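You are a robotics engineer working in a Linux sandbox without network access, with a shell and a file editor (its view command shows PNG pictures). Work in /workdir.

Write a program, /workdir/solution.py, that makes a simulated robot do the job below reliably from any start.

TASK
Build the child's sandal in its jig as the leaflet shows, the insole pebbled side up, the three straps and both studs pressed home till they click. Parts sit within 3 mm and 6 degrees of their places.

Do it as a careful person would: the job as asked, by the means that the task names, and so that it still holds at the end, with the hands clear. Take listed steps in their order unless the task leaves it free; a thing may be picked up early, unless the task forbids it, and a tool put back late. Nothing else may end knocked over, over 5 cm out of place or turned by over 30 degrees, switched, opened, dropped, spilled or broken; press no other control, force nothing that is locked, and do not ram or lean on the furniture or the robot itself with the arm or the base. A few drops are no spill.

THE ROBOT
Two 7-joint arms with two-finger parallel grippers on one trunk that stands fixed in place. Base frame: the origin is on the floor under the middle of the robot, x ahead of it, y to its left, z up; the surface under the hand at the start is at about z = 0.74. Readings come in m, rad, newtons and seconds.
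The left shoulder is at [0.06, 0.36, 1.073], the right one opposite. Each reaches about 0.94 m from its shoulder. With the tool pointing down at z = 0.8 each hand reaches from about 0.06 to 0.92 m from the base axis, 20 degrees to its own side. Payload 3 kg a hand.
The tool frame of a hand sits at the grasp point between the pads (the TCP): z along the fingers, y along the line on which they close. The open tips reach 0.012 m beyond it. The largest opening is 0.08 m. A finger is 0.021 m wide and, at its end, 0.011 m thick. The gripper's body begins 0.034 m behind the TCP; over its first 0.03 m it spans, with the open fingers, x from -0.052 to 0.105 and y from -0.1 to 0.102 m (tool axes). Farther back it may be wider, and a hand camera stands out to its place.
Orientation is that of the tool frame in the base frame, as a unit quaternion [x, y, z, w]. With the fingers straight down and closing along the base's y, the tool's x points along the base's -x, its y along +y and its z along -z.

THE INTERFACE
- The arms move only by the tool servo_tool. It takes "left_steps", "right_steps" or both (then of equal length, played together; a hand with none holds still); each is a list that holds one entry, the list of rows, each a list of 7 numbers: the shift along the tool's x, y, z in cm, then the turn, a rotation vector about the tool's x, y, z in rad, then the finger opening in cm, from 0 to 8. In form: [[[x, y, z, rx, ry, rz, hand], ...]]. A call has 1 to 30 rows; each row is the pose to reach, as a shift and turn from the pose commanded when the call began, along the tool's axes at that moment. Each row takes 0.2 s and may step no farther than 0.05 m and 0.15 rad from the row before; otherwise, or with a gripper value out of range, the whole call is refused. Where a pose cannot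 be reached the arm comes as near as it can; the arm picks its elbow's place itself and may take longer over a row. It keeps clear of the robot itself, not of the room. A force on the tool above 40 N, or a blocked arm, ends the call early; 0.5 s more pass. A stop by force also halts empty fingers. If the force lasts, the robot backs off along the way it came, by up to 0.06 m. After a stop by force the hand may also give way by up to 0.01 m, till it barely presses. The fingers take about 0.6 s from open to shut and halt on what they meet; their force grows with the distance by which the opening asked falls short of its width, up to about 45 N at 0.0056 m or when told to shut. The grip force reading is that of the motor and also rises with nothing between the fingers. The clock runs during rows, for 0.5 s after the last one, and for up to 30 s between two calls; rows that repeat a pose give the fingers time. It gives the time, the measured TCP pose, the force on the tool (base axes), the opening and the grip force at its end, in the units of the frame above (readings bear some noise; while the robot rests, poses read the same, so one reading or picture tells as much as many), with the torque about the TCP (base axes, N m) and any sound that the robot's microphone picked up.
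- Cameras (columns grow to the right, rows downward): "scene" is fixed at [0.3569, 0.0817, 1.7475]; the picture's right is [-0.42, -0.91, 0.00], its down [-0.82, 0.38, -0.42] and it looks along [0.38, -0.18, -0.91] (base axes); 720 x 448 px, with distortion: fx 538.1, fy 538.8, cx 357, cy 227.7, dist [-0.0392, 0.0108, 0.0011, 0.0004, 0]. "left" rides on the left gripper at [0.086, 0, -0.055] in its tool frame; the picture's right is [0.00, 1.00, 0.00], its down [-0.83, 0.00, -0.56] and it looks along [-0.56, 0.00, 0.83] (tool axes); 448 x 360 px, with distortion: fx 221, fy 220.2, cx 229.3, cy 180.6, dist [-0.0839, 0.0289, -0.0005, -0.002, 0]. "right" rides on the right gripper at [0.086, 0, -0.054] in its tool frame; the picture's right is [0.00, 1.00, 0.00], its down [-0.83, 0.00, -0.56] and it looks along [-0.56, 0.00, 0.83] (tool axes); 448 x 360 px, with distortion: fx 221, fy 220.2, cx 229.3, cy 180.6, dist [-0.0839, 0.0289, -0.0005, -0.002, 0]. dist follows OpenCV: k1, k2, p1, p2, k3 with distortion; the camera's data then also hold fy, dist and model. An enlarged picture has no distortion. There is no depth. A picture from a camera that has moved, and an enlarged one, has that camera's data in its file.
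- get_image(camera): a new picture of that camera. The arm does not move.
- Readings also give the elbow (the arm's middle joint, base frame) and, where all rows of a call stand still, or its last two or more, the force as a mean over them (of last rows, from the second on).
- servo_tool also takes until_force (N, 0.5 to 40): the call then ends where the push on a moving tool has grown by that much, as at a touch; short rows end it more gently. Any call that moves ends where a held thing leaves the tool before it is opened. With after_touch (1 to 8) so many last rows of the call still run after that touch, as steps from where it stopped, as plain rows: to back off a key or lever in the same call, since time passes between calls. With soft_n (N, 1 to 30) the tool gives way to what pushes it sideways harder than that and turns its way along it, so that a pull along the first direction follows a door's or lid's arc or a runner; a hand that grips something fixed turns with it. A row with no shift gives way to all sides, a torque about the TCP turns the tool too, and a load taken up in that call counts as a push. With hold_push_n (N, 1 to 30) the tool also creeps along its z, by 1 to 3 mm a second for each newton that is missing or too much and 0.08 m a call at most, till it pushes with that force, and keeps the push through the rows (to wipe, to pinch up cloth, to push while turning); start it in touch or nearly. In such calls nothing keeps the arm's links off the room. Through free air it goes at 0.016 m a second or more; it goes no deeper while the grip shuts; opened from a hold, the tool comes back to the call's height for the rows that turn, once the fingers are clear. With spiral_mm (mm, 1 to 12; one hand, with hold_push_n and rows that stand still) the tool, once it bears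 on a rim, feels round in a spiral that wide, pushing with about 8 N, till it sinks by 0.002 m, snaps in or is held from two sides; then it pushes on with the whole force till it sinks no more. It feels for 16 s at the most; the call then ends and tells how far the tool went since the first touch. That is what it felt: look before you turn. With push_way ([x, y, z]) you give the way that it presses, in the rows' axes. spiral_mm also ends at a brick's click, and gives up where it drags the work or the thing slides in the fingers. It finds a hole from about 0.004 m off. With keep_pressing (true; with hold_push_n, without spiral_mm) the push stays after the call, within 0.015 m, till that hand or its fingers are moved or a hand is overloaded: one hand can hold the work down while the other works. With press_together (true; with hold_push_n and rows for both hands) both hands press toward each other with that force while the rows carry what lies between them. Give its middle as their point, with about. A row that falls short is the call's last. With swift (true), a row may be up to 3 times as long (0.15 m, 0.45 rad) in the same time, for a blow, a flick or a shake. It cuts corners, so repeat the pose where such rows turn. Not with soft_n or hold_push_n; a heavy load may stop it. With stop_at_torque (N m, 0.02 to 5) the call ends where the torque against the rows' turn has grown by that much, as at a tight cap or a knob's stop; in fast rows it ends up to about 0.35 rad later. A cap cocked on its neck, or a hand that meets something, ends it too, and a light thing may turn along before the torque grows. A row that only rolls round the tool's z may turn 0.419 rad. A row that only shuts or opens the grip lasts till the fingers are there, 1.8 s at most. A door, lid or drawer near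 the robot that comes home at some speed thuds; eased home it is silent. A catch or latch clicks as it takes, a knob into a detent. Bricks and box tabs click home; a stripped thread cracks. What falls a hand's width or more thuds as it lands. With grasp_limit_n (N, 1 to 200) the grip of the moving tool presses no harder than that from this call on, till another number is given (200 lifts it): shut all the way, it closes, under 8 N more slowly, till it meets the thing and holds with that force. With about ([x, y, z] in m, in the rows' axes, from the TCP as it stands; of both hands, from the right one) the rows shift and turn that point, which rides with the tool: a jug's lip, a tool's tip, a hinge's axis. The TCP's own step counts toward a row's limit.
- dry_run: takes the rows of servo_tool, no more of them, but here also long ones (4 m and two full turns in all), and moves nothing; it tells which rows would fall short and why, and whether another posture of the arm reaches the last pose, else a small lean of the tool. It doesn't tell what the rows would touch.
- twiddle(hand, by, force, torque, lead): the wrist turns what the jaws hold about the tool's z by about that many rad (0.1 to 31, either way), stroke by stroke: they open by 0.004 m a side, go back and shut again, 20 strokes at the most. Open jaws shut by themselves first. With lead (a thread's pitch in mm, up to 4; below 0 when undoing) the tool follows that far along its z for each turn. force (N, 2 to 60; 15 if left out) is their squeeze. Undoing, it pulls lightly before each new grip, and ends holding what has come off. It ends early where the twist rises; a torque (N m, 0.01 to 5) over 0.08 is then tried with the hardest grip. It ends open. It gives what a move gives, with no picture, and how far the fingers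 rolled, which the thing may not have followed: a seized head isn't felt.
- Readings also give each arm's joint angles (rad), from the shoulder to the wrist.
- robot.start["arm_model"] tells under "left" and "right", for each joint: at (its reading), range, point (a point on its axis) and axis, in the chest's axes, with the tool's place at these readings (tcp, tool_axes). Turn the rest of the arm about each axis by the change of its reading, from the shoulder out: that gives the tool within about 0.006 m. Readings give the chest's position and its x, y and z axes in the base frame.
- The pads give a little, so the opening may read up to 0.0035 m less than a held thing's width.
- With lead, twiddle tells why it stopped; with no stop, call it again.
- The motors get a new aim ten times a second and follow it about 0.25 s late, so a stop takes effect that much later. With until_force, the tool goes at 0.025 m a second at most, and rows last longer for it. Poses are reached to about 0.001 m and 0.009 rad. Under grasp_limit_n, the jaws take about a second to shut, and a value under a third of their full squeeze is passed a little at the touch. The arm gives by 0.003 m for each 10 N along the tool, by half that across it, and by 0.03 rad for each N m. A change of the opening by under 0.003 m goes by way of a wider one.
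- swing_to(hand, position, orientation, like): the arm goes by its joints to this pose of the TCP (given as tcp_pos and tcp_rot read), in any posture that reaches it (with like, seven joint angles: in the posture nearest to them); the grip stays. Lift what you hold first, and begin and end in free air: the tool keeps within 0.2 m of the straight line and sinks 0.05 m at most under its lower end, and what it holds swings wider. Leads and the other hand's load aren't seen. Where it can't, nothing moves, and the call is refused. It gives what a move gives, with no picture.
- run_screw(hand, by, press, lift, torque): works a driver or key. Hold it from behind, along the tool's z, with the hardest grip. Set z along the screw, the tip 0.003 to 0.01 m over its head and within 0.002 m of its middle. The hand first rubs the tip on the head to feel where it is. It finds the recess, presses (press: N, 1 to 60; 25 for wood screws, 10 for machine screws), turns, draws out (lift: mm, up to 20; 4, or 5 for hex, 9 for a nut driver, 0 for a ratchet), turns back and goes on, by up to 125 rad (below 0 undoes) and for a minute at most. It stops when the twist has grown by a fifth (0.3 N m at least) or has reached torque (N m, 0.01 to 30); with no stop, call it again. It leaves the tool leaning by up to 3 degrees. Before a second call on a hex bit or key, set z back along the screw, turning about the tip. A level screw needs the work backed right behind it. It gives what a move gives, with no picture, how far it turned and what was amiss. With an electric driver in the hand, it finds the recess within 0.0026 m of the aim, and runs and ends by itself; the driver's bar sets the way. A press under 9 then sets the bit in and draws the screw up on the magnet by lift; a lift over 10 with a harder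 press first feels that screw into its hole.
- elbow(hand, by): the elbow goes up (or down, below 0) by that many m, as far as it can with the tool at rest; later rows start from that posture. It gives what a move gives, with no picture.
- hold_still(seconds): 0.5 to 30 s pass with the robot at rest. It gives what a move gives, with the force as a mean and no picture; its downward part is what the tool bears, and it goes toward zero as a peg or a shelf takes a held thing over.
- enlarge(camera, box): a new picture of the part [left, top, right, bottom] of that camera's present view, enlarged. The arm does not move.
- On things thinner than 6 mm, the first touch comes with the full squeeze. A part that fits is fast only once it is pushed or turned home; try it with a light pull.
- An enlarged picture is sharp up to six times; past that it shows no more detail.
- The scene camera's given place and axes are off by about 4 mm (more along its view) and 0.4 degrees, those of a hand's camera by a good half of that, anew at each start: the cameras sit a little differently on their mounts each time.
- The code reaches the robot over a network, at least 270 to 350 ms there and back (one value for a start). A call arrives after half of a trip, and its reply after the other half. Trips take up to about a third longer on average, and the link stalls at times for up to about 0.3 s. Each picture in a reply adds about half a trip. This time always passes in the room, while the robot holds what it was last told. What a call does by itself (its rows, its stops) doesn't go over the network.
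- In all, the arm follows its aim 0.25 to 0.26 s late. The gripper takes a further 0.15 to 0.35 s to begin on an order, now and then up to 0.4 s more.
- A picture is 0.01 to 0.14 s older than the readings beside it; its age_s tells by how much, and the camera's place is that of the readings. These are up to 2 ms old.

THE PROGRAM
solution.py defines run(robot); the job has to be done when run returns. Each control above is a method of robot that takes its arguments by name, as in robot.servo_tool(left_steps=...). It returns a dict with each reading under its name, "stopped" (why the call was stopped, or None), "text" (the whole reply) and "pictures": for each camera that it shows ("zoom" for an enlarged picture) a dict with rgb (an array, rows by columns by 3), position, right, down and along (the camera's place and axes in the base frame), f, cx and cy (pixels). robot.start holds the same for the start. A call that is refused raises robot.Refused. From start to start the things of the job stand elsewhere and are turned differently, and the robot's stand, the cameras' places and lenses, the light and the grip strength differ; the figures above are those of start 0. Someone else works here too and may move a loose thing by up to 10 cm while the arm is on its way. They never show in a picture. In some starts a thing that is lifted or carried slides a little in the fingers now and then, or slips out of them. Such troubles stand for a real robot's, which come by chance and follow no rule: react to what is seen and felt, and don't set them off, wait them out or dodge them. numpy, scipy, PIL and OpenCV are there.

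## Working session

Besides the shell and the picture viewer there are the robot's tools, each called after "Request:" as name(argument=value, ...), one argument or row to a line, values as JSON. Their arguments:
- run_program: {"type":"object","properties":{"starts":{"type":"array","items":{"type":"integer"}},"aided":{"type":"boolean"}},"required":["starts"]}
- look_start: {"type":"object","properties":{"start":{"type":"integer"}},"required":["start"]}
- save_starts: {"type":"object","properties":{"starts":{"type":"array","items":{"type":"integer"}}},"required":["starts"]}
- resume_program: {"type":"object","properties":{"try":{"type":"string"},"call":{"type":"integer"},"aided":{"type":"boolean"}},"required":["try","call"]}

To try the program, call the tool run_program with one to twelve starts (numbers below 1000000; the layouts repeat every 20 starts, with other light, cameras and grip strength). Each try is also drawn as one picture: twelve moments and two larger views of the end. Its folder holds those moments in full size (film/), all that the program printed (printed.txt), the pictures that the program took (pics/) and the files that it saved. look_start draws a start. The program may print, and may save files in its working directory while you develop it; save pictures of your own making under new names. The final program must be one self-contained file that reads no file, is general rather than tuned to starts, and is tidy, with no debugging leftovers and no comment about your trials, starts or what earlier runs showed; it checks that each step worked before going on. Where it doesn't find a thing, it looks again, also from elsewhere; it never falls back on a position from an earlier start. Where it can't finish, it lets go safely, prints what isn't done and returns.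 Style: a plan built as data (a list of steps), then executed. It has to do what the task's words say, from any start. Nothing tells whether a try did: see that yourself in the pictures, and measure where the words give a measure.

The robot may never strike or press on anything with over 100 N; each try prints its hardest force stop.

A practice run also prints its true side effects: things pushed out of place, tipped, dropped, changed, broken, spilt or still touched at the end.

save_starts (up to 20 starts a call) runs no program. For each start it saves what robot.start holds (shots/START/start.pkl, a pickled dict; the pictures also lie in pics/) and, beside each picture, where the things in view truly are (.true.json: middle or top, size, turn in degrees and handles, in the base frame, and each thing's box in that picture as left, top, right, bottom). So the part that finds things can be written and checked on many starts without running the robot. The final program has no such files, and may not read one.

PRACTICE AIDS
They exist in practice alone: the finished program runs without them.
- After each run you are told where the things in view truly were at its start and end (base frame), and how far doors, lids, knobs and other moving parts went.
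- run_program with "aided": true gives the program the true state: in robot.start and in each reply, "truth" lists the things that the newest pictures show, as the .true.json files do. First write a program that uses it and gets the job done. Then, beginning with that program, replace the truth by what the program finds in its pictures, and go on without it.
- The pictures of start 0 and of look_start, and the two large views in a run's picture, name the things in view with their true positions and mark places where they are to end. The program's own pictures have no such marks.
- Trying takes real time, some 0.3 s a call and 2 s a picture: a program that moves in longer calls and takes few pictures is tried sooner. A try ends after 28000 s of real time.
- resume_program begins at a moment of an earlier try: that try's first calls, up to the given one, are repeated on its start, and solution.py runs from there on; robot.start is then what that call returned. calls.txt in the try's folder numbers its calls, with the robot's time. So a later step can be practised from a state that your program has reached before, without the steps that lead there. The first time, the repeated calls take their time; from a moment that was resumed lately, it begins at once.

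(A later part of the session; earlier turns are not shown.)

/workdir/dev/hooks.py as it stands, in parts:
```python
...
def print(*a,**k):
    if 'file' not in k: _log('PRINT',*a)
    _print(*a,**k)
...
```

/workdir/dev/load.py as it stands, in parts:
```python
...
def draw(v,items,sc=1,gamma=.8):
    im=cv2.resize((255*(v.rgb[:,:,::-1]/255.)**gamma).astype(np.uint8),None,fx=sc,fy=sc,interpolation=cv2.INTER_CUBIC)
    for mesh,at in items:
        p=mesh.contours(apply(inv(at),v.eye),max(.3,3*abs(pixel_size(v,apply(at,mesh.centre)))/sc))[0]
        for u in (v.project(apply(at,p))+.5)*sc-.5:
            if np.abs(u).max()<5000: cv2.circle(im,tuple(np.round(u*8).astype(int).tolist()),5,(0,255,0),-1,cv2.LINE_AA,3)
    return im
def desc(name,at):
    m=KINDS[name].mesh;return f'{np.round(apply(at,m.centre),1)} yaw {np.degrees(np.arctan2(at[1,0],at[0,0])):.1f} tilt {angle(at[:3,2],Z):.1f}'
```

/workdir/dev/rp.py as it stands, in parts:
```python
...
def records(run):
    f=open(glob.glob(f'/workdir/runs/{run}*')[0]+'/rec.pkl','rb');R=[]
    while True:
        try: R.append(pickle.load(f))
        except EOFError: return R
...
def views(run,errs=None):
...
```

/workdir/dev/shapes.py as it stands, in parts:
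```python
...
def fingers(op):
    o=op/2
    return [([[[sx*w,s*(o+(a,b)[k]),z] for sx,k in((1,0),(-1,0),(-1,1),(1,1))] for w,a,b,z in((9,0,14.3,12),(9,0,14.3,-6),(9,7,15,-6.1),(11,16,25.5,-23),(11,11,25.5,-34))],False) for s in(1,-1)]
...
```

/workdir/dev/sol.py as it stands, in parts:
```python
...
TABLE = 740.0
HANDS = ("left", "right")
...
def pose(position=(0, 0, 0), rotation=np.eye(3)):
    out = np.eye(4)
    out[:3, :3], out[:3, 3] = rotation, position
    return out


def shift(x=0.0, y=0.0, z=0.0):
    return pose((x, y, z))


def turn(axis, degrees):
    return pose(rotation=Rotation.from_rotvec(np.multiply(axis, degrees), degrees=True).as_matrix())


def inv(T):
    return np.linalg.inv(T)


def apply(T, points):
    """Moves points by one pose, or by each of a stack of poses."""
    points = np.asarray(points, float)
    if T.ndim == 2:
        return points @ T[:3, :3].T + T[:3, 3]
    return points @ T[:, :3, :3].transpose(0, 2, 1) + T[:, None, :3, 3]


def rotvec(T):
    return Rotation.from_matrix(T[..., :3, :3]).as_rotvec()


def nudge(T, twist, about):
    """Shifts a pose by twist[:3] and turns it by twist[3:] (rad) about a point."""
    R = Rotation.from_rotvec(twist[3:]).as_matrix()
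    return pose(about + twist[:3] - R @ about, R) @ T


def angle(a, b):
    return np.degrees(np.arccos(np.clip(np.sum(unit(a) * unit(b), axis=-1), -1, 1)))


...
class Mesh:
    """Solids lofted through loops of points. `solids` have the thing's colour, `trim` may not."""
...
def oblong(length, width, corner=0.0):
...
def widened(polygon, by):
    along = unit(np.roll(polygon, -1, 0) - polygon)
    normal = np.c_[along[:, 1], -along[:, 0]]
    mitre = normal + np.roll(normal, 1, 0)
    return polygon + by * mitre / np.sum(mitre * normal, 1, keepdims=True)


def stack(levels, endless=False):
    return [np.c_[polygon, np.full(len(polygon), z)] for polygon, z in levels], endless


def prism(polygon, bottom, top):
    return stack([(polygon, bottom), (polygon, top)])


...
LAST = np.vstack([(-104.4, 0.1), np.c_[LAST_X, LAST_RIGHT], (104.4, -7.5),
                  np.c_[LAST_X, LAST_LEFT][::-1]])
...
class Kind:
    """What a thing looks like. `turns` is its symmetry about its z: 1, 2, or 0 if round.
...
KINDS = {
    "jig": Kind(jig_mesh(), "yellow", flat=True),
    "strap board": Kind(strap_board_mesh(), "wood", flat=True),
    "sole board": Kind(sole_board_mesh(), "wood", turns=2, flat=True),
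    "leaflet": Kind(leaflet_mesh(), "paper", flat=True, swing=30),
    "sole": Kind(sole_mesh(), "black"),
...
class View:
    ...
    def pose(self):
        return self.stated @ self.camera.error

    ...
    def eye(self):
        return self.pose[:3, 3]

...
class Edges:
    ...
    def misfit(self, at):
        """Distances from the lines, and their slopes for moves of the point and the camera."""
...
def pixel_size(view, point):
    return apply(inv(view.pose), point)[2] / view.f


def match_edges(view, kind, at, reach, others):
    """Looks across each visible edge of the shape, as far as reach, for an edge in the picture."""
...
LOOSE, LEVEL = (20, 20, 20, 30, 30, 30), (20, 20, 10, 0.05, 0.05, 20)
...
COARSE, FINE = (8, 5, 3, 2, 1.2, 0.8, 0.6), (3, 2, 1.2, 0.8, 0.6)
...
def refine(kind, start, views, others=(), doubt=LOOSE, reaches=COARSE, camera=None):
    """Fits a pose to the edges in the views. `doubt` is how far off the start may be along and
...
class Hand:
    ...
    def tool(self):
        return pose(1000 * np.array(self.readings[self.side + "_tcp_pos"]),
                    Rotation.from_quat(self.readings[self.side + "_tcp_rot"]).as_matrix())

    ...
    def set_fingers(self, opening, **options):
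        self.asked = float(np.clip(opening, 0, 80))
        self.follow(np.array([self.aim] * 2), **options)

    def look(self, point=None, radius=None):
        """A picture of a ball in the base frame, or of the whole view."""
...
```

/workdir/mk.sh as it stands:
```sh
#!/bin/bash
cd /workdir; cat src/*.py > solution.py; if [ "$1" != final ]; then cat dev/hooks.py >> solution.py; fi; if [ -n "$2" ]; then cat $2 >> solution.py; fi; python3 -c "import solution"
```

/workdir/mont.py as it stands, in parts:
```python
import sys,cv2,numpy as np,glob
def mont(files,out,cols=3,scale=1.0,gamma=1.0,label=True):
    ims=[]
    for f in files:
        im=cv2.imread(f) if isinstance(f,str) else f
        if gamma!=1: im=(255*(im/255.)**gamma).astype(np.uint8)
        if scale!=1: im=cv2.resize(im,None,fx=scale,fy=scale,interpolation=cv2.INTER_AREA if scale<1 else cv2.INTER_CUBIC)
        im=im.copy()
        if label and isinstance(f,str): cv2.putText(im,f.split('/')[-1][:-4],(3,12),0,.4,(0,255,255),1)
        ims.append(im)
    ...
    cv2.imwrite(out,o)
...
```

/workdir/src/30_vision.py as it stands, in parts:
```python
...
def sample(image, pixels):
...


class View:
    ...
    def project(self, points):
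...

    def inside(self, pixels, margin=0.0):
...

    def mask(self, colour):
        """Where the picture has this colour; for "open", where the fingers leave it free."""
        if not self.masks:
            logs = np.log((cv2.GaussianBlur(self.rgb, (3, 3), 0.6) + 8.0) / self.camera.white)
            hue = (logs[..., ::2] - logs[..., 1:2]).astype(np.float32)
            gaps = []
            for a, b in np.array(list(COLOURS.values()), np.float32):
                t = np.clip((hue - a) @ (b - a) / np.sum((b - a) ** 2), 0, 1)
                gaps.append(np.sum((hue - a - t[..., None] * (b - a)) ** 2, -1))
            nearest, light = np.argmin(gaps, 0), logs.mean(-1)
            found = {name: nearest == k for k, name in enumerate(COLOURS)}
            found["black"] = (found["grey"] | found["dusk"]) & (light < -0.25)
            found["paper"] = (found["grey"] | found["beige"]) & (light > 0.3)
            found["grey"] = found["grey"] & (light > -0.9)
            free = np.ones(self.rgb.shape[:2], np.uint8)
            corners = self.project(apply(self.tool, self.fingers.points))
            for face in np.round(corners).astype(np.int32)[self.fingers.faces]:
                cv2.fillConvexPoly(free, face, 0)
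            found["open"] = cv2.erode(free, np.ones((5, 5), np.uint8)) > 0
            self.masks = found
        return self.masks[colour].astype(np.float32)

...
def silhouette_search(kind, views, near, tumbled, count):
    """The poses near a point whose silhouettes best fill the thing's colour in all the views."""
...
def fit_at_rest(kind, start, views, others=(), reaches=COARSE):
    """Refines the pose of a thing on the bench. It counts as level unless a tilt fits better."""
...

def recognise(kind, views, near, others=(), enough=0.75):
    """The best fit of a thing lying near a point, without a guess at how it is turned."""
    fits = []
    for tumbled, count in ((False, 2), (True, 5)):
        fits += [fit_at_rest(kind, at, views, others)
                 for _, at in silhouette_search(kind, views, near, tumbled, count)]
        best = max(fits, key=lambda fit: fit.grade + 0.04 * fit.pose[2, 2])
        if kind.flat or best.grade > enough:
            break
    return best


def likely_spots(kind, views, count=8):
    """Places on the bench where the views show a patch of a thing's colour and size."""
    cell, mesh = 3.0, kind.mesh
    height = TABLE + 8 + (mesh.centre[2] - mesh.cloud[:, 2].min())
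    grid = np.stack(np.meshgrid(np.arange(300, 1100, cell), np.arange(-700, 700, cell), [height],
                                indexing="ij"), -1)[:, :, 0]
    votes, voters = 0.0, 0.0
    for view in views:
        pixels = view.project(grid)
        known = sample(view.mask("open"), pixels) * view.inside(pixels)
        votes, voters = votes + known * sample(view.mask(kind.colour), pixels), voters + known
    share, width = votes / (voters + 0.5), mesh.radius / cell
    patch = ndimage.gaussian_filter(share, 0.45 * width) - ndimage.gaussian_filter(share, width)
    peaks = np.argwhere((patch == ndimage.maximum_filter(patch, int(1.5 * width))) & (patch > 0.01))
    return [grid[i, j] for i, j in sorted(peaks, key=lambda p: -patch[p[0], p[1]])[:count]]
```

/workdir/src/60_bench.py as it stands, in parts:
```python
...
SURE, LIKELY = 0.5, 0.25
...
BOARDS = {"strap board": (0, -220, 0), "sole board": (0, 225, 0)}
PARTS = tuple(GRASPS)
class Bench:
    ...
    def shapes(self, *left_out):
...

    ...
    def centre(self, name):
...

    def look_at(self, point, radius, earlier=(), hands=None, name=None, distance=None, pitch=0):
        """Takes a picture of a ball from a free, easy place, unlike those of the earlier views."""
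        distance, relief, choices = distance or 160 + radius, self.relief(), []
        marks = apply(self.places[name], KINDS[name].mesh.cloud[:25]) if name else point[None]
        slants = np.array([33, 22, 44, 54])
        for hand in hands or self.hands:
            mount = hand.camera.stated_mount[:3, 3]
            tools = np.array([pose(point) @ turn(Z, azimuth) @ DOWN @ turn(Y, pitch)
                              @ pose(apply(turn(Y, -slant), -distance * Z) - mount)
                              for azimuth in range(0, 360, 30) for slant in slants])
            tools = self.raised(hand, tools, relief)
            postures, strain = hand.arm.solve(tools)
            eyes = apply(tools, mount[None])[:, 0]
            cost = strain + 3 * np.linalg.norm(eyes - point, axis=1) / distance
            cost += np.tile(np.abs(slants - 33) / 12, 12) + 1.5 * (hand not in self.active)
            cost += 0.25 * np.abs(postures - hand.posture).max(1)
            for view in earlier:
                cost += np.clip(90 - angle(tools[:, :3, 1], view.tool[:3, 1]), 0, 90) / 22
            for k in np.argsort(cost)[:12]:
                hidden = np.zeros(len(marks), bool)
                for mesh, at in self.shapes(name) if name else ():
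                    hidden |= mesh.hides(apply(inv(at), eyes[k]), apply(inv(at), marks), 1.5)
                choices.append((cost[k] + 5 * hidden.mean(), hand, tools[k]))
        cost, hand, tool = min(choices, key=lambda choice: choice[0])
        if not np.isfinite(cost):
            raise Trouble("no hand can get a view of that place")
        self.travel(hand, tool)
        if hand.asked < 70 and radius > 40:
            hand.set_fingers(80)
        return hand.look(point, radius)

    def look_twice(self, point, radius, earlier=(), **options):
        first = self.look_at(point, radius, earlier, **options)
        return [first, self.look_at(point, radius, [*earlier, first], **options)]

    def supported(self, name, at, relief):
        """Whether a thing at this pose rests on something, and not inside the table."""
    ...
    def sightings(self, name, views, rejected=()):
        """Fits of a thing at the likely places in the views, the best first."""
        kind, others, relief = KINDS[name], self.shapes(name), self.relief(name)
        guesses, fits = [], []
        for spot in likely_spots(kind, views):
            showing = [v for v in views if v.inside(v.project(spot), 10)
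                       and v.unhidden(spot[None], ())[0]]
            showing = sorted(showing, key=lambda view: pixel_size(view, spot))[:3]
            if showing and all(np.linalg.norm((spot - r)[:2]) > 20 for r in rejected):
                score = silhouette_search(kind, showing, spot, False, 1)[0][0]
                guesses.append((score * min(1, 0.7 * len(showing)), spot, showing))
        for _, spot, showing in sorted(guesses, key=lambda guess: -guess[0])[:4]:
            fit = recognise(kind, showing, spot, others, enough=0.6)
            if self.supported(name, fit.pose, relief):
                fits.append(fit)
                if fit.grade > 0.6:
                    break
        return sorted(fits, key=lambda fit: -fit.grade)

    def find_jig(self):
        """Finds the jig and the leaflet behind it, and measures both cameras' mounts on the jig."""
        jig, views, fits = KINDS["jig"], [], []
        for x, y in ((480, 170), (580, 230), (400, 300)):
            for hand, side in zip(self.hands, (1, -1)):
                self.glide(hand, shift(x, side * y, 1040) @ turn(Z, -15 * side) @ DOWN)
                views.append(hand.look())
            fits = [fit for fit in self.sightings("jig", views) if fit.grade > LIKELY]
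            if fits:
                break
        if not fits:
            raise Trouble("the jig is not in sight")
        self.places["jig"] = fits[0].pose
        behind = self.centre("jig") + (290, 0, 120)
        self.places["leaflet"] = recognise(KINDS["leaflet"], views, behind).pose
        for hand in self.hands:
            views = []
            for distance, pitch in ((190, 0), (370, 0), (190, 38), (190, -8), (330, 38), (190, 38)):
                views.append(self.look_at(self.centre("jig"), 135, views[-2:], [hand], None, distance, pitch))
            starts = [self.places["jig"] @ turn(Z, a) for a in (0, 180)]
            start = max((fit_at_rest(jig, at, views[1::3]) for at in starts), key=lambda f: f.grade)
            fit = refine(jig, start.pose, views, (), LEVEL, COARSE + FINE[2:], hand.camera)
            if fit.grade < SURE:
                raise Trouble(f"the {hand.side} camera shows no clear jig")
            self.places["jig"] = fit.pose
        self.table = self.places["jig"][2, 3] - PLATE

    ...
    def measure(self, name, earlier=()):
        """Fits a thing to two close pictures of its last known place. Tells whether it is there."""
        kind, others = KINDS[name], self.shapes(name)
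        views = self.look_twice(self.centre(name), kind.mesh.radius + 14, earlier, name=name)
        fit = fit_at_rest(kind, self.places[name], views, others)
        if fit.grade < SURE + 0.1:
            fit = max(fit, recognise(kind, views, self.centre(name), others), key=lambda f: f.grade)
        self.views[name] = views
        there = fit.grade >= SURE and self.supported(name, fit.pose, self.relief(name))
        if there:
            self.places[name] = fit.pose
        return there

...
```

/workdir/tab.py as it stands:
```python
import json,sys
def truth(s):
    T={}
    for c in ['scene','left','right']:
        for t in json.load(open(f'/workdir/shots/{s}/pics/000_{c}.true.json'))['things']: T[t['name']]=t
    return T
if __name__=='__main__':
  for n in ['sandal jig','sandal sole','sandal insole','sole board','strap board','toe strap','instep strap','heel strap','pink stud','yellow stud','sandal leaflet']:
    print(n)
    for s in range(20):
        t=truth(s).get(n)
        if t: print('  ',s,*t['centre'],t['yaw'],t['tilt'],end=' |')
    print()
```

View /workdir/start0/pics/000_scene.png

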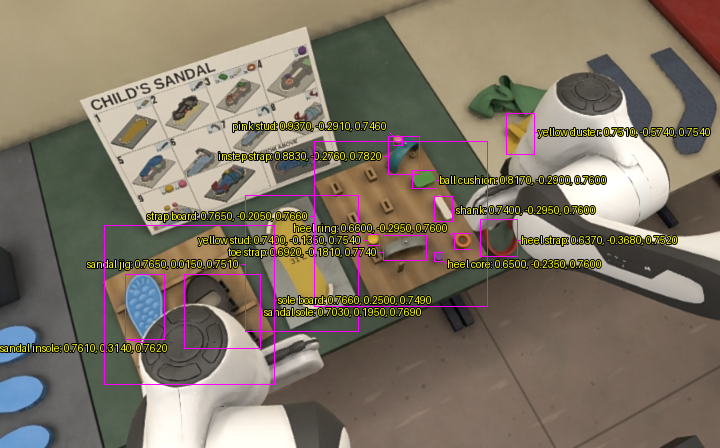

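```bash
cd /workdir/dev && cat > c1.py <<'E'
from load import *
from rp import *
np.set_printoptions(precision=2,suppress=True,linewidth=200)
V,c=views('011');print({k:('l' if v.camera is c['left'] else 'r') for k,v in V.items() if k<=34})
jig=KINDS['jig'];J=shift(665,15,751.4)
E=lambda cam:np.r_[cam.error[:3,3],1000*rotvec(cam.error)]
P={'left':[.3,-2.1,.7,-1.7,1.7,.4],'right':[-.1,2.2,4.2,-2.8,-2.5,-2.8]}
for h in HANDS:
    vs=[v for k,v in V.items() if 4<k<=34 and v.camera is c[h]]
    for lab,d in (('free',LEVEL),('fixed',(.01,)*6)):
        c[h].error=np.eye(4)
        f=refine(jig,J,vs,(),d,COARSE+FINE[2:]*3,c[h]);print(h,lab,desc('jig',f.pose),E(c[h]),np.array(f.grades))
    c[h].error=nudge(np.eye(4),np.r_[P[h][:3],np.array(P[h][3:])/1000],np.zeros(3))
    for v in vs:
        f=refine(jig,J,[v],(),LEVEL,FINE*2);print('  ',desc('jig',f.pose),np.array(f.grades),'eye',v.eye-J[:3,3],'px',round(pixel_size(v,J[:3,3]),2))
mont([draw(v,[(jig.mesh,J)],2) for v in vs[::2]+vs[1:2]],'../pics/m.png',2,.85)
E
python3 c1.py
```

```text
{2: 'l', 4: 'r', 7: 'l', 9: 'l', 11: 'l', 15: 'l', 17: 'l', 19: 'l', 22: 'r', 24: 'r', 26: 'r', 30: 'r', 32: 'r', 34: 'r'}
left free [664.7  14.9 751.3] yaw 0.1 tilt 0.0 [ 0.69 -1.9   0.32 -1.13  0.81 -2.12] [0.86 0.78 0.85 0.9  0.85 0.86]
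left fixed [665.2  14.4 751.3] yaw -0.0 tilt 0.0 [-1.46 -2.4   0.28 -3.48  7.99 -0.  ] [0.77 0.77 0.82 0.77 0.83 0.85]
   [665.   14.6 751.2] yaw 0.1 tilt 0.0 [0.91] eye [-91.32  50.43 158.04] px 0.81
   [664.   14.3 750.1] yaw 0.0 tilt 0.0 [0.79] eye [100.53 174.41 308.04] px 0.78
   [664.8  14.7 751.1] yaw -0.0 tilt 0.0 [0.87] eye [  6.17  11.5  188.24] px 0.8
   [664.7  14.7 750.9] yaw 0.1 tilt 0.0 [0.89] eye [-109.99   61.5   141.37] px 0.81
   [664.8  15.  749.9] yaw -0.0 tilt 0.0 [0.89] eye [-14.27 -25.39 328.04] px 0.78
   [664.8  14.6 751.1] yaw -0.0 tilt 0.0 [0.88] eye [  6.07  10.69 188.14] px 0.8
right free [664.8  14.4 752.2] yaw -0.2 tilt 0.0 [-0.6   2.96  2.86 -1.25  0.06 -0.26] [0.91 0.75 0.83 0.91 0.87 0.84]
right fixed [665.2  14.4 751.4] yaw -0.0 tilt 0.0 [-0.78  3.19  3.85  0.37  0.08 -3.81] [0.9  0.65 0.82 0.87 0.82 0.81]
   [665.2  14.4 751. ] yaw -0.2 tilt 0.0 [0.91] eye [-85.63 -50.5  157.16] px 0.79
   [664.5  15.8 749.9] yaw 0.0 tilt 0.0 [0.8] eye [  98.3  -171.82  308.38] px 0.77
   [664.9  14.8 751.5] yaw 0.0 tilt 0.0 [0.88] eye [  8.97 -17.01 185.26] px 0.79
   [665.3  14.6 751. ] yaw -0.1 tilt 0.0 [0.91] eye [-104.19  -60.27  141.66] px 0.79
   [665.4  14.2 750.1] yaw 0.0 tilt 0.0 [0.89] eye [-15.18  25.21 324.47] px 0.77
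   [664.7  14.8 751.5] yaw 0.0 tilt 0.0 [0.89] eye [  8.67 -15.92 184.37] px 0.79
```

View /workdir/pics/m.png

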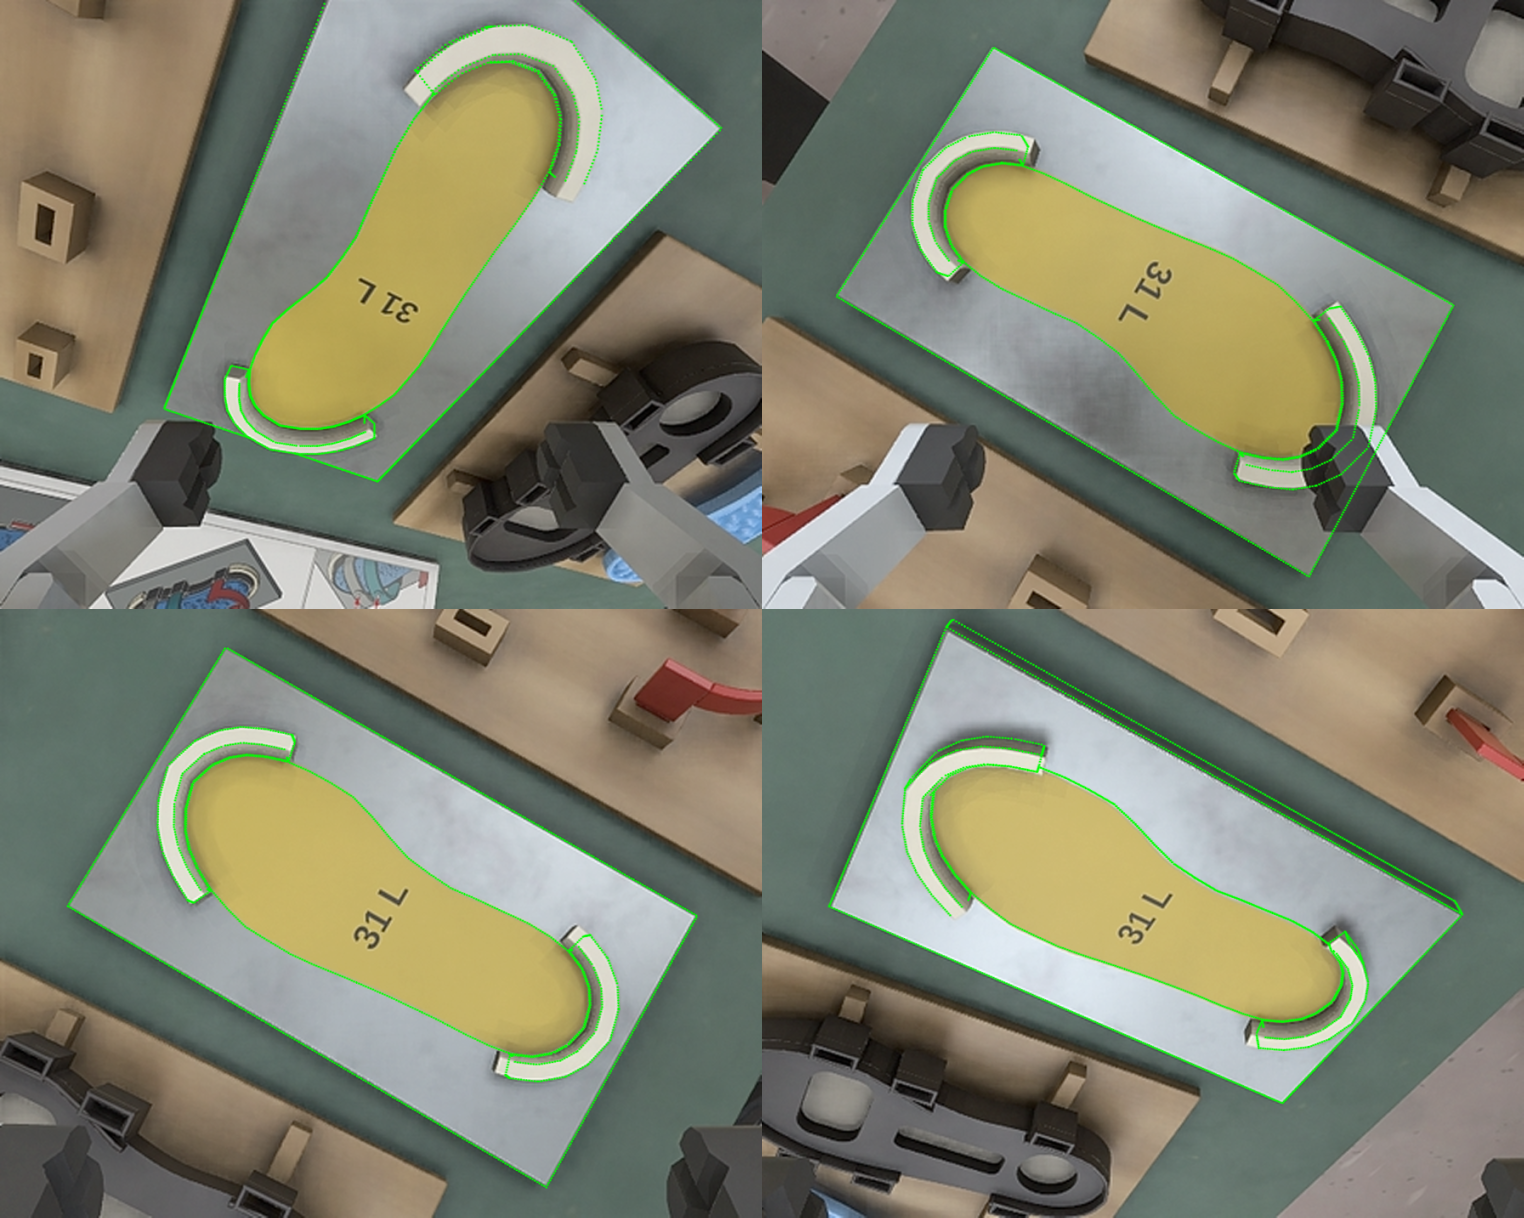

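```bash
cd /workdir/dev && cat > c2.py <<'E'
from load import *
from rp import *
np.set_printoptions(precision=2,suppress=True,linewidth=200)
print(truth(2)['sandal jig'])
V,c=views('011');R=records('011')
J=shift(665,15,751.4)
P={'left':[.3,-2.1,.7,-1.7,1.7,.4],'right':[-.1,2.2,4.2,-2.8,-2.5,-2.8]}
K={'plate':Kind(Mesh([prism(oblong(250,140),-.2,0)]),'grey',flat=True),'yel':Kind(Mesh([prism(widened(LAST,.45),-.1,0)]),'yellow',flat=True)}
for h in HANDS:
    c[h].error=nudge(np.eye(4),np.r_[P[h][:3],np.array(P[h][3:])/1000],np.zeros(3))
    for k,v in V.items():
      if 4<k<=34 and v.camera is c[h]:
        print(k,R[k][1]['box'],round(v.f,1),v.middle,v.size,'d',round(np.linalg.norm(v.eye-J[:3,3])),end=' ')
        for n,kk in K.items():
            f=refine(kk,J,[v],(),LEVEL,FINE*2);print(n,f.pose[:3,3]-J[:3,3],end=' ')
        print()
print(R[7][2]['text']);print({k:v for k,v in R[7][2]['pictures']['zoom'].items() if k!='rgb'});print({k:v for k,v in R[0][2]['pictures']['left'].items() if k!='rgb'})
E
python3 c2.py; cat cal_r.py
```

```text
{'name': 'sandal jig', 'centre': [0.665, 0.015, 0.751], 'size': [0.14, 0.25, 0.022], 'yaw': -90.0, 'tilt': 0, 'foot_top_z': [0.74, 0.762], 'box': [318, 137, 438, 245]}
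7 [33, 19, 425, 333] 235.1 [222.6 184. ] [448 358] d 189 plate [-0.05  0.4  -0.31] yel [-0.38  0.14  0.16] 
9 [128, 94, 329, 256] 473.4 [224.9 191.6] [448 358] d 368 plate [-1.36 -0.01 -1.81] yel [-0.92  0.02 -0.57] 
11 [33, 18, 425, 333] 234.4 [222.6 184.5] [448 358] d 189 plate [-0.69  0.46 -0.88] yel [-0.47  0.4   0.29] 
15 [34, 18, 424, 332] 235.1 [222.6 185.2] [448 358] d 189 plate [-0.2   0.6  -0.52] yel [-0.57  0.2  -0.23] 
17 [117, 85, 342, 266] 420.9 [222.5 189.3] [448 358] d 329 plate [-0.42  0.59 -1.94] yel [-0.3   0.62 -1.41] 
19 [33, 19, 424, 333] 235.1 [223.2 184.1] [448 358] d 189 plate [-0.72  0.27 -0.94] yel [-0.44  0.22  0.23] 
22 [34, 19, 425, 333] 235.1 [222.1 184. ] [448 358] d 186 plate [ 0.01 -0.08 -0.58] yel [ 0.05  0.13 -0.09] 
24 [128, 94, 329, 255] 476.5 [224.9 192.8] [448 358] d 366 plate [-0.91  1.42 -1.88] yel [-0.55  1.3  -0.66] 
26 [33, 18, 424, 331] 235.9 [223.2 185.7] [448 358] d 186 plate [-0.64  0.35 -0.43] yel [-0.43  0.39  0.55] 
30 [33, 18, 425, 333] 234.4 [222.6 184.5] [448 358] d 186 plate [ 0.14  0.   -0.45] yel [ 0.19  0.31 -0.11] 
32 [116, 85, 341, 266] 421.0 [224.5 189.2] [448 358] d 326 plate [ 0.21 -0.08 -1.81] yel [ 0.22 -0.21 -0.89] 
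34 [33, 19, 425, 333] 235.1 [222.6 184. ] [448 358] d 185 plate [-0.75  0.36 -0.41] yel [-0.58  0.39  0.51] 
1.06 times; it has an f, cx and cy of its own
{'position': array([0.57, 0.06, 0.91]), 'right': array([ 0.5 ,  0.87, -0.  ]), 'down': array([ 0.72, -0.41,  0.56]), 'along': array([ 0.48, -0.28, -0.83]), 'f': 235.1, 'cx': 222.6, 'cy': 184.0, 'age_s': 0.108}
{'position': array([0.42, 0.15, 1.1 ]), 'right': array([0., 1., 0.]), 'down': array([ 0.83, -0.  ,  0.56]), 'along': array([ 0.56,  0.  , -0.83]), 'f': 221.0, 'cx': 229.3, 'cy': 180.6, 'fy': 220.2, 'dist': array([-0.08,  0.03, -0.  , -0.  ,  0.  ]), 'model': 'radial', 'age_s': 0.097}
from fit import *
d='../runs/004_start2/'
views=[V(f) for f in sorted(glob.glob(d+'board*_[5678].pkl'))]
def build(x):
    c=x[:6]*.001
    ro,ri,rc,sr,cr,ch=x[18:]; h=8
    P=x[6:18].reshape(4,3)*.001+[[.56,-.295,.76],[.55,-.235,.76],[.64,-.295,.76],[.717,-.29,.76]]
    return place([lathe([(ro,-h/2),(ro,h/2),(ri+ch,h/2),(ri,h/2-ch),(ri,-h/2)])],P[0])+place([prism(circ(rc),-h/2,h/2)],P[1])+place([prism(rrect(56,16,sr),-h/2,h/2)],P[2])+place([prism(rrect(30,46,cr),-h/2,h/2)],P[3]),c
x=np.r_[0.2,2.7,3.5,-1.2,-3.7,-2.6,np.tile([0,.5,0],4),15.5,9.1,8.5,4,9,1]
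x=solve(build,x,views,Ls=(6,4,3,2,2))
print(np.round(x[:6],2),np.round(x[6:18].reshape(4,3),2),np.round(x[18:],2));np.save('corr_r2.npy',x[:6]*.001)
c=x[:6]*.001
views=[V(f,c) for f in sorted(glob.glob(d+'jigR*_[012].pkl'))]
def build(x): return place([prism(rect(250,140),-10,x[3])],np.array([.665+x[0]*.001,.015+x[1]*.001,.75]),rv([0,0,x[2]*.001])),None
print(solve(build,[0,0,0,0],views,Ls=(8,6,4,3,2)))
views=[V(f) for f in sorted(glob.glob(d+'jigL*_[012].pkl')+glob.glob(d+'sole*_0.pkl')+glob.glob(d+'ins*_0.pkl'))]
def build(x): return place([prism(rect(250,140),-10,x[3])],np.array([.665+x[0]*.001,.015+x[1]*.001,.75]),rv([0,0,x[2]*.001]))+place([prism(rect(260,250),0,x[7])],np.array([.698+x[4]*.001,.24+x[5]*.001,.74]),rv([0,0,np.radians(4)+x[6]*.001])),x[8:]*.001
x=solve(build,np.r_[np.zeros(7),8,np.zeros(6)],views,Ls=(8,6,4,3,2),sp=.004);print(np.round(x,2));np.save('corr_l2.npy',x[8:]*.001)
mont([draw(v,build(x)[0],1,.003) for v in views[:12]],'../pics/m.png',4,.75)
```

```bash
cd /workdir/dev && cat > c3.py <<'E'
from load import *
from rp import *
np.set_printoptions(precision=2,suppress=True,linewidth=200)
V,c=views('011')
J=shift(665,15,751.4)
E=lambda cam:np.r_[cam.error[:3,3],1000*rotvec(cam.error)]
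def rms(k,at,vs):
    o=[]
    for v in vs:
        e=match_edges(v,k,at,1.0,());r=e.misfit(at)[0][e.found];o.append(np.median(np.abs(r)))
    return np.array(o)
for n,mk in (('plate',lambda d:Kind(Mesh([prism(oblong(250+2*d,140+2*d),-.2,0)]),'grey',flat=True)),('yel',lambda d:Kind(Mesh([prism(widened(LAST,.45+d),-.1,0)]),'yellow',flat=True))):
  for h in HANDS:
    vs=[v for k,v in V.items() if 4<k<=34 and v.camera is c[h]]
    for d in (0.2,0,-.2,-.4,-.6,-.8):
        c[h].error=np.eye(4);k=mk(d)
        f=refine(k,J,vs,(),LEVEL,COARSE+FINE[2:]*2,c[h]);print(n,h,d,f.pose[:3,3]-J[:3,3],E(c[h]),rms(k,f.pose,vs).mean().round(3))
E
python3 c3.py
```

```text
plate left 0.2 [-0.95  0.6   0.23] [ 0.26 -2.16 -1.1  -2.77  1.55 -0.3 ] 0.172
plate left 0 [-0.63  0.53 -0.03] [ 0.   -2.16 -0.17 -2.47  2.82 -0.98] 0.193
plate left -0.2 [-0.45  0.47 -0.23] [-0.22 -2.21  0.56 -2.43  3.74 -1.37] 0.192
plate left -0.4 [-0.36  0.43 -0.34] [-0.37 -2.23  1.13 -2.39  4.26 -1.6 ] 0.189
plate left -0.6 [-0.31  0.41 -0.39] [-0.46 -2.24  1.63 -2.31  4.6  -1.77] 0.192
plate left -0.8 [-0.27  0.4  -0.38] [-0.53 -2.21  2.08 -2.19  4.87 -1.7 ] 0.201
plate right 0.2 [-0.89  0.23  0.84] [ 0.47  2.47  1.85 -3.41 -2.45 -2.19] 0.199
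plate right 0 [-0.75  0.24  0.78] [ 0.65  2.43  2.42 -3.51 -3.25 -2.46] 0.171
plate right -0.2 [-0.52  0.26  0.63] [ 0.82  2.43  3.14 -3.27 -4.15 -1.97] 0.143
plate right -0.4 [-0.28  0.25  0.51] [ 0.85  2.52  3.87 -2.73 -4.6  -1.34] 0.127
plate right -0.6 [-0.14  0.2   0.4 ] [ 0.69  2.63  4.55 -2.11 -4.39 -1.06] 0.132
plate right -0.8 [-0.1   0.14  0.35] [ 0.52  2.72  5.11 -1.65 -3.96 -1.07] 0.136
yel left 0.2 [-0.54  0.66  0.38] [ 1.38 -1.67 -0.54 -0.19 -1.42 -0.01] 0.208
yel left 0 [-0.53  0.47  0.32] [ 0.75 -2.02  0.34 -1.52  0.6   0.29] 0.163
yel left -0.2 [-0.54  0.33  0.3 ] [ 0.26 -2.23  1.14 -2.34  2.23  0.54] 0.138
yel left -0.4 [-0.54  0.23  0.28] [-0.13 -2.37  1.92 -2.86  3.59  0.96] 0.143
yel left -0.6 [-0.54  0.15  0.21] [-0.47 -2.46  2.71 -3.17  4.8   1.71] 0.18
yel left -0.8 [-0.52 -0.01  0.09] [-1.   -2.69  3.54 -4.1   6.61  2.86] 0.245
yel right 0.2 [-0.47 -0.13  1.47] [-1.1   3.23  1.93 -0.25  1.89 -1.83] 0.2
yel right 0 [-0.4  -0.07  1.41] [-0.73  3.08  2.78 -0.74  0.6  -3.04] 0.151
yel right -0.2 [-0.3  -0.03  1.37] [-0.39  2.99  3.61 -0.92 -0.76 -3.68] 0.132
yel right -0.4 [-0.23  0.    1.35] [-0.09  2.96  4.44 -0.91 -1.95 -3.44] 0.14
yel right -0.6 [-0.21  0.    1.29] [ 0.06  2.94  5.26 -0.84 -2.6  -3.63] 0.188
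yel right -0.8 [-0.31 -0.06  1.11] [-0.18  2.99  6.28 -0.48 -1.78 -4.7 ] 0.236
```

```bash
cd /workdir && python3 - <<'E'
import re
p='src/30_vision.py';s=open(p).read()
a=s.index('def likely_spots')
s=s[:a]+'''def likely_spots(kind, views, covered, count=6):
    """Places where the views show a lone patch of a thing's colour and size, but for the parts of
    the pictures that are covered by the given (mesh, pose) things."""
    cell, mesh = 3.0, kind.mesh
    height = TABLE + 8 + (mesh.centre[2] - mesh.cloud[:, 2].min())
    grid = np.stack(np.meshgrid(np.arange(300, 1100, cell), np.arange(-700, 700, cell), [height],
                                indexing="ij"), -1)[:, :, 0]
    votes, voters = 0.0, 0.0
    for view in views:
        pixels = view.project(grid)
        known = sample(view.mask("open"), pixels) * view.inside(pixels)
        votes = votes + known * sample(view.mask(kind.colour) * view.beside(covered), pixels)
        voters = voters + known
    share, width = votes / (voters + 0.5), mesh.radius / cell
    inner, outer = int(3 * width) | 1, int(4 * width + 4) | 1
    around = (outer ** 2 * ndimage.uniform_filter(share, outer)
              - inner ** 2 * ndimage.uniform_filter(share, inner)) / (outer ** 2 - inner ** 2)
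    patch = ndimage.gaussian_filter(share, 0.45 * width)
    peaks = np.argwhere((patch == ndimage.maximum_filter(patch, int(1.5 * width))) & (patch > 0.02))
    return [grid[i, j] for i, j in sorted(peaks, key=lambda p: (3 * around - patch)[p[0], p[1]])[:count]]
'''
s=s.replace('''            free = np.ones(self.rgb.shape[:2], np.uint8)
            corners = self.project(apply(self.tool, self.fingers.points))
            for face in np.round(corners).astype(np.int32)[self.fingers.faces]:
                cv2.fillConvexPoly(free, face, 0)
            found["open"] = cv2.erode(free, np.ones((5, 5), np.uint8)) > 0
''','''            found["open"] = self.beside([(self.fingers, self.tool)])
''')
s=s.replace('''    def mask(self, colour):''','''    def beside(self, things):
        """The part of the picture that is clear of these (mesh, pose) things."""
        free = np.ones(self.rgb.shape[:2], np.uint8)
        for mesh, at in things:
            corners = apply(at, mesh.points)
            ahead = apply(inv(self.pose), corners)[:, 2] > 20
            pixels = np.rint(self.project(corners)).astype(np.int32)
            for face in pixels[mesh.faces[ahead[mesh.faces].all(1)]]:
                cv2.fillConvexPoly(free, face, 0)
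        return cv2.erode(free, np.ones((5, 5), np.uint8)) > 0

    def mask(self, colour):''')
s=s.replace('''sorted(peaks, key=lambda p: (3 * around - patch)[p[0], p[1]])[:count]]''','''peaks[np.argsort((3 * around - patch)[tuple(peaks.T)])[:count]]]''')
s=s.replace('''def recognise(kind, views, near, others=(), enough=0.75):
    """The best fit of a thing lying near a point, without a guess at how it is turned."""
    fits = []
    for tumbled, count in ((False, 2), (True, 5)):
        fits += [fit_at_rest(kind, at, views, others)
                 for _, at in silhouette_search(kind, views, near, tumbled, count)]
        best = max(fits, key=lambda fit: fit.grade + 0.04 * fit.pose[2, 2])
        if kind.flat or best.grade > enough:
            break
    return best
''','''def recognise(kind, views, near, others=(), tumbled=False):
    """The best fit of a thing lying near a point, without a guess at how it is turned."""
    fits = [fit_at_rest(kind, at, views, others)
            for _, at in silhouette_search(kind, views, near, tumbled, 5 if tumbled else 2)]
    return max(fits, key=lambda fit: fit.grade + 0.04 * fit.pose[2, 2])
''')
open(p,'w').write(s)
p='src/60_bench.py';s=open(p).read()
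s=s.replace('''        guesses, fits = [], []
        for spot in likely_spots(kind, views):''','''        covered = self.shapes(name, *BOARDS) if kind.colour in ("grey", "black") else []
        guesses, fits = [], []
        for spot in likely_spots(kind, views, covered):''')
s=s.replace('''        for _, spot, showing in sorted(guesses, key=lambda guess: -guess[0])[:4]:
            fit = recognise(kind, showing, spot, others, enough=0.6)
            if self.supported(name, fit.pose, relief):
                fits.append(fit)
                if fit.grade > 0.6:
                    break
''','''        guesses.sort(key=lambda guess: -guess[0])
        for rank, tumbled in ((0, False), (1, False), (0, True), (2, False), (1, True), (3, False)):
            if rank < len(guesses) and all(fit.grade < SURE for fit in fits):
                _, spot, showing = guesses[rank]
                fit = recognise(kind, showing, spot, others, tumbled)
                if self.supported(name, fit.pose, relief):
                    fits.append(fit)
''')
s=s.replace('''        if fit.grade < SURE + 0.1:
            fit = max(fit, recognise(kind, views, self.centre(name), others), key=lambda f: f.grade)
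''','''        for tumbled in (False, True):
            if fit.grade < SURE + 0.15:
                fit = max(fit, recognise(kind, views, self.centre(name), others, tumbled),
                          key=lambda f: f.grade)
''')
s=s.replace('''                views.append(self.look_at(self.centre("jig"), 135, views[-2:], [hand], None, distance, pitch))
            starts = [self.places["jig"] @ turn(Z, a) for a in (0, 180)]
            start = max((fit_at_rest(jig, at, views[1::3]) for at in starts), key=lambda f: f.grade)
''','''                self.vantage(self.centre("jig"), distance, views[-4:], [hand], pitch=pitch)
                views += [hand.look(apply(self.places["jig"], (x, 0, 0)), 50) for x in (-88, 88)]
            starts = [self.places["jig"] @ turn(Z, a) for a in (0, 180)]
            start = max((fit_at_rest(jig, at, views[2::3]) for at in starts), key=lambda f: f.grade)
''')
s=s.replace('''    def look_at(self, point, radius, earlier=(), hands=None, name=None, distance=None, pitch=0):
        """Takes a picture of a ball from a free, easy place, unlike those of the earlier views."""
        distance, relief, choices = distance or 160 + radius, self.relief(), []
''','''    def vantage(self, point, distance, earlier=(), hands=None, name=None, pitch=0):
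        """Brings a camera to a free, easy place to see a point from, unlike those of the earlier
        views and with the named thing in plain sight. Gives the hand."""
        relief, choices = self.relief(), []
''')
s=s.replace('''            for view in earlier:
                cost += np.clip(90 - angle(tools[:, :3, 1], view.tool[:3, 1]), 0, 90) / 22
''','''            for view in earlier:
                cost += np.clip(90 - angle(tools[:, :3, 1], view.tool[:3, 1]), 0, 90) / 22
''')
s=s.replace('''        if hand.asked < 70 and radius > 40:
            hand.set_fingers(80)
        return hand.look(point, radius)

    def look_twice(self, point, radius, earlier=(), **options):
        first = self.look_at(point, radius, earlier, **options)
        return [first, self.look_at(point, radius, [*earlier, first], **options)]
''','''        if hand.asked < 70:
            hand.set_fingers(80)
        return hand

    def look_twice(self, point, radius, earlier=(), name=None, distance=None):
        views = list(earlier)
        for _ in range(2):
            hand = self.vantage(point, distance or 160 + radius, views, name=name)
            views.append(hand.look(point, radius))
        return views[-2:]
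''')
open(p,'w').write(s)
E
cd dev; cat > t4.py <<'E'
from load import *
from rp import *
V,c=views('011')
vs=[V[k] for k in V if 34<k<=51]
class B(Bench):
    def __init__(s): s.table,s.places,s.views=740,{},{}
b=B();b.places['jig']=shift(665,15,751.4);b.places['leaflet']=recognise(KINDS['leaflet'],[V[2],V[4]],b.centre('jig')+(290,0,120)).pose
for name,place in BOARDS.items():
    spot=apply(b.places['jig'],place);near=sorted(vs,key=lambda view:np.linalg.norm(view.project(spot)-view.size/2));b.places[name]=recognise(KINDS[name],near[:4],spot).pose
for n in PARTS:
    t=time.time();f=b.sightings(n,vs);print(n,[(desc(n,x.pose),round(x.grade,2)) for x in f],round(time.time()-t,1))
    if n in('toe strap','shank','sole'): print('   ',np.round(likely_spots(KINDS[n],vs,b.shapes(n,*BOARDS)))[:,:2].tolist())
    b.places[n]=f[0].pose
E
python3 t4.py
```

```text
sole [('[702.  179.2 768.1] yaw 4.1 tilt 0.0', np.float64(0.61))] 2.7
    [[729.0, 194.0], [300.0, -25.0], [945.0, 635.0], [300.0, 263.0], [423.0, -565.0], [804.0, -472.0]]
insole [('[693.1 304.5 762.1] yaw 4.6 tilt 1.1', np.float64(0.76))] 1.6
cushion [('[ 716.2 -290.2  759.9] yaw -0.2 tilt 0.0', np.float64(0.76))] 1.0
shank [('[ 638.8 -295.1  760.1] yaw -0.2 tilt 0.0', np.float64(0.82))] 1.0
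    [[591.0, 623.0], [642.0, -298.0], [489.0, -268.0], [687.0, 698.0], [360.0, -214.0], [387.0, 386.0]]
ring [('[ 558.6 -295.   761. ] yaw 4.8 tilt 0.0', np.float64(0.65))] 0.6
core [('[ 548.9 -235.   760.9] yaw -1.4 tilt 0.0', np.float64(0.81))] 0.6
toe strap [('[ 491.  -247.8  763.5] yaw -3.2 tilt 0.0', np.float64(0.73))] 1.5
    [[552.0, -445.0], [489.0, -247.0], [546.0, 455.0], [744.0, -454.0], [687.0, -700.0], [366.0, -223.0]]
instep strap [('[ 627.3 -388.8  770.7] yaw 74.9 tilt 0.0', np.float64(0.79))] 1.6
heel strap [('[ 585.  -155.2  780.1] yaw 0.1 tilt 0.0', np.float64(0.73))] 1.9
pink stud [('[ 705.9 -227.9  755.7] yaw 4.6 tilt 0.0', np.float64(0.8))] 0.6
yellow stud [('[ 787.5 -362.4  746.7] yaw 24.4 tilt 0.0', np.float64(0.75))] 0.6
```

```bash
cd /workdir && ./mk.sh
```

```text
(no output)
```

Request:
run_program(
  starts=[2],
  aided=true,
)

```text
start 2: the program ran to its end; ended at 475 s after 239 calls; force stops 0; side effects: none; picture: runs/012_start2/film.png
truly, at the start (base frame, m): sandal jig middle [0.665, 0.015, 0.751], turned -90.0 degrees; sandal sole middle [0.702, 0.18, 0.769], turned -86.0 degrees; heel ring middle [0.56, -0.295, 0.76], turned -90.0 degrees; heel core middle [0.55, -0.235, 0.76], turned -90.0 degrees; shank middle [0.64, -0.295, 0.76], turned -90.0 degrees; ball cushion middle [0.717, -0.29, 0.76], turned -90.0 degrees; sandal insole middle [0.693, 0.304, 0.762], turned -86.0 degrees; toe strap middle [0.492, -0.248, 0.766], turned -93.0 degrees; instep strap middle [0.629, -0.388, 0.774], turned -15.0 degrees; heel strap middle [0.586, -0.155, 0.779], turned -90.0 degrees; pink stud middle [0.707, -0.228, 0.754], turned -151.0 degrees; yellow stud middle [0.788, -0.362, 0.746], turned 105.0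 degrees; strap board middle [0.665, -0.205, 0.766], turned -90.0 degrees; sole board middle [0.698, 0.24, 0.749], turned -86.0 degrees; yellow duster middle [0.651, -0.574, 0.754]
truly, at the end (base frame, m): sandal jig middle [0.665, 0.015, 0.751], turned -90.0 degrees; sandal sole middle [0.664, 0.014, 0.763], turned -90.0 degrees; heel ring middle [0.595, 0.016, 0.764], turned 9.0 degrees; heel core middle [0.595, 0.016, 0.766], turned -35.0 degrees; shank middle [0.649, 0.019, 0.764], turned 90.0 degrees; ball cushion middle [0.71, 0.013, 0.764], turned -90.0 degrees; sandal insole middle [0.693, 0.304, 0.762], turned -86.0 degrees; toe strap middle [0.492, -0.248, 0.766], turned -93.0 degrees; instep strap middle [0.629, -0.388, 0.774], turned -15.0 degrees; heel strap middle [0.586, -0.155, 0.779], turned -90.0 degrees; pink stud middle [0.707, -0.228, 0.754], turned -151.0 degrees; yellow stud middle [0.788, -0.362, 0.746], turned 105.0 degrees; strap board middle [0.665, -0.205, 0.766], turned -90.0 degrees; sole board middle [0.698, 0.24, 0.749], turned -86.0 degrees; yellow-banded insole pair middle [0.544, 0.62, 0.749], turned -177.0 degrees; sandal leaflet middle [0.993, -0.002, 0.873], turned -85.0 degrees
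```

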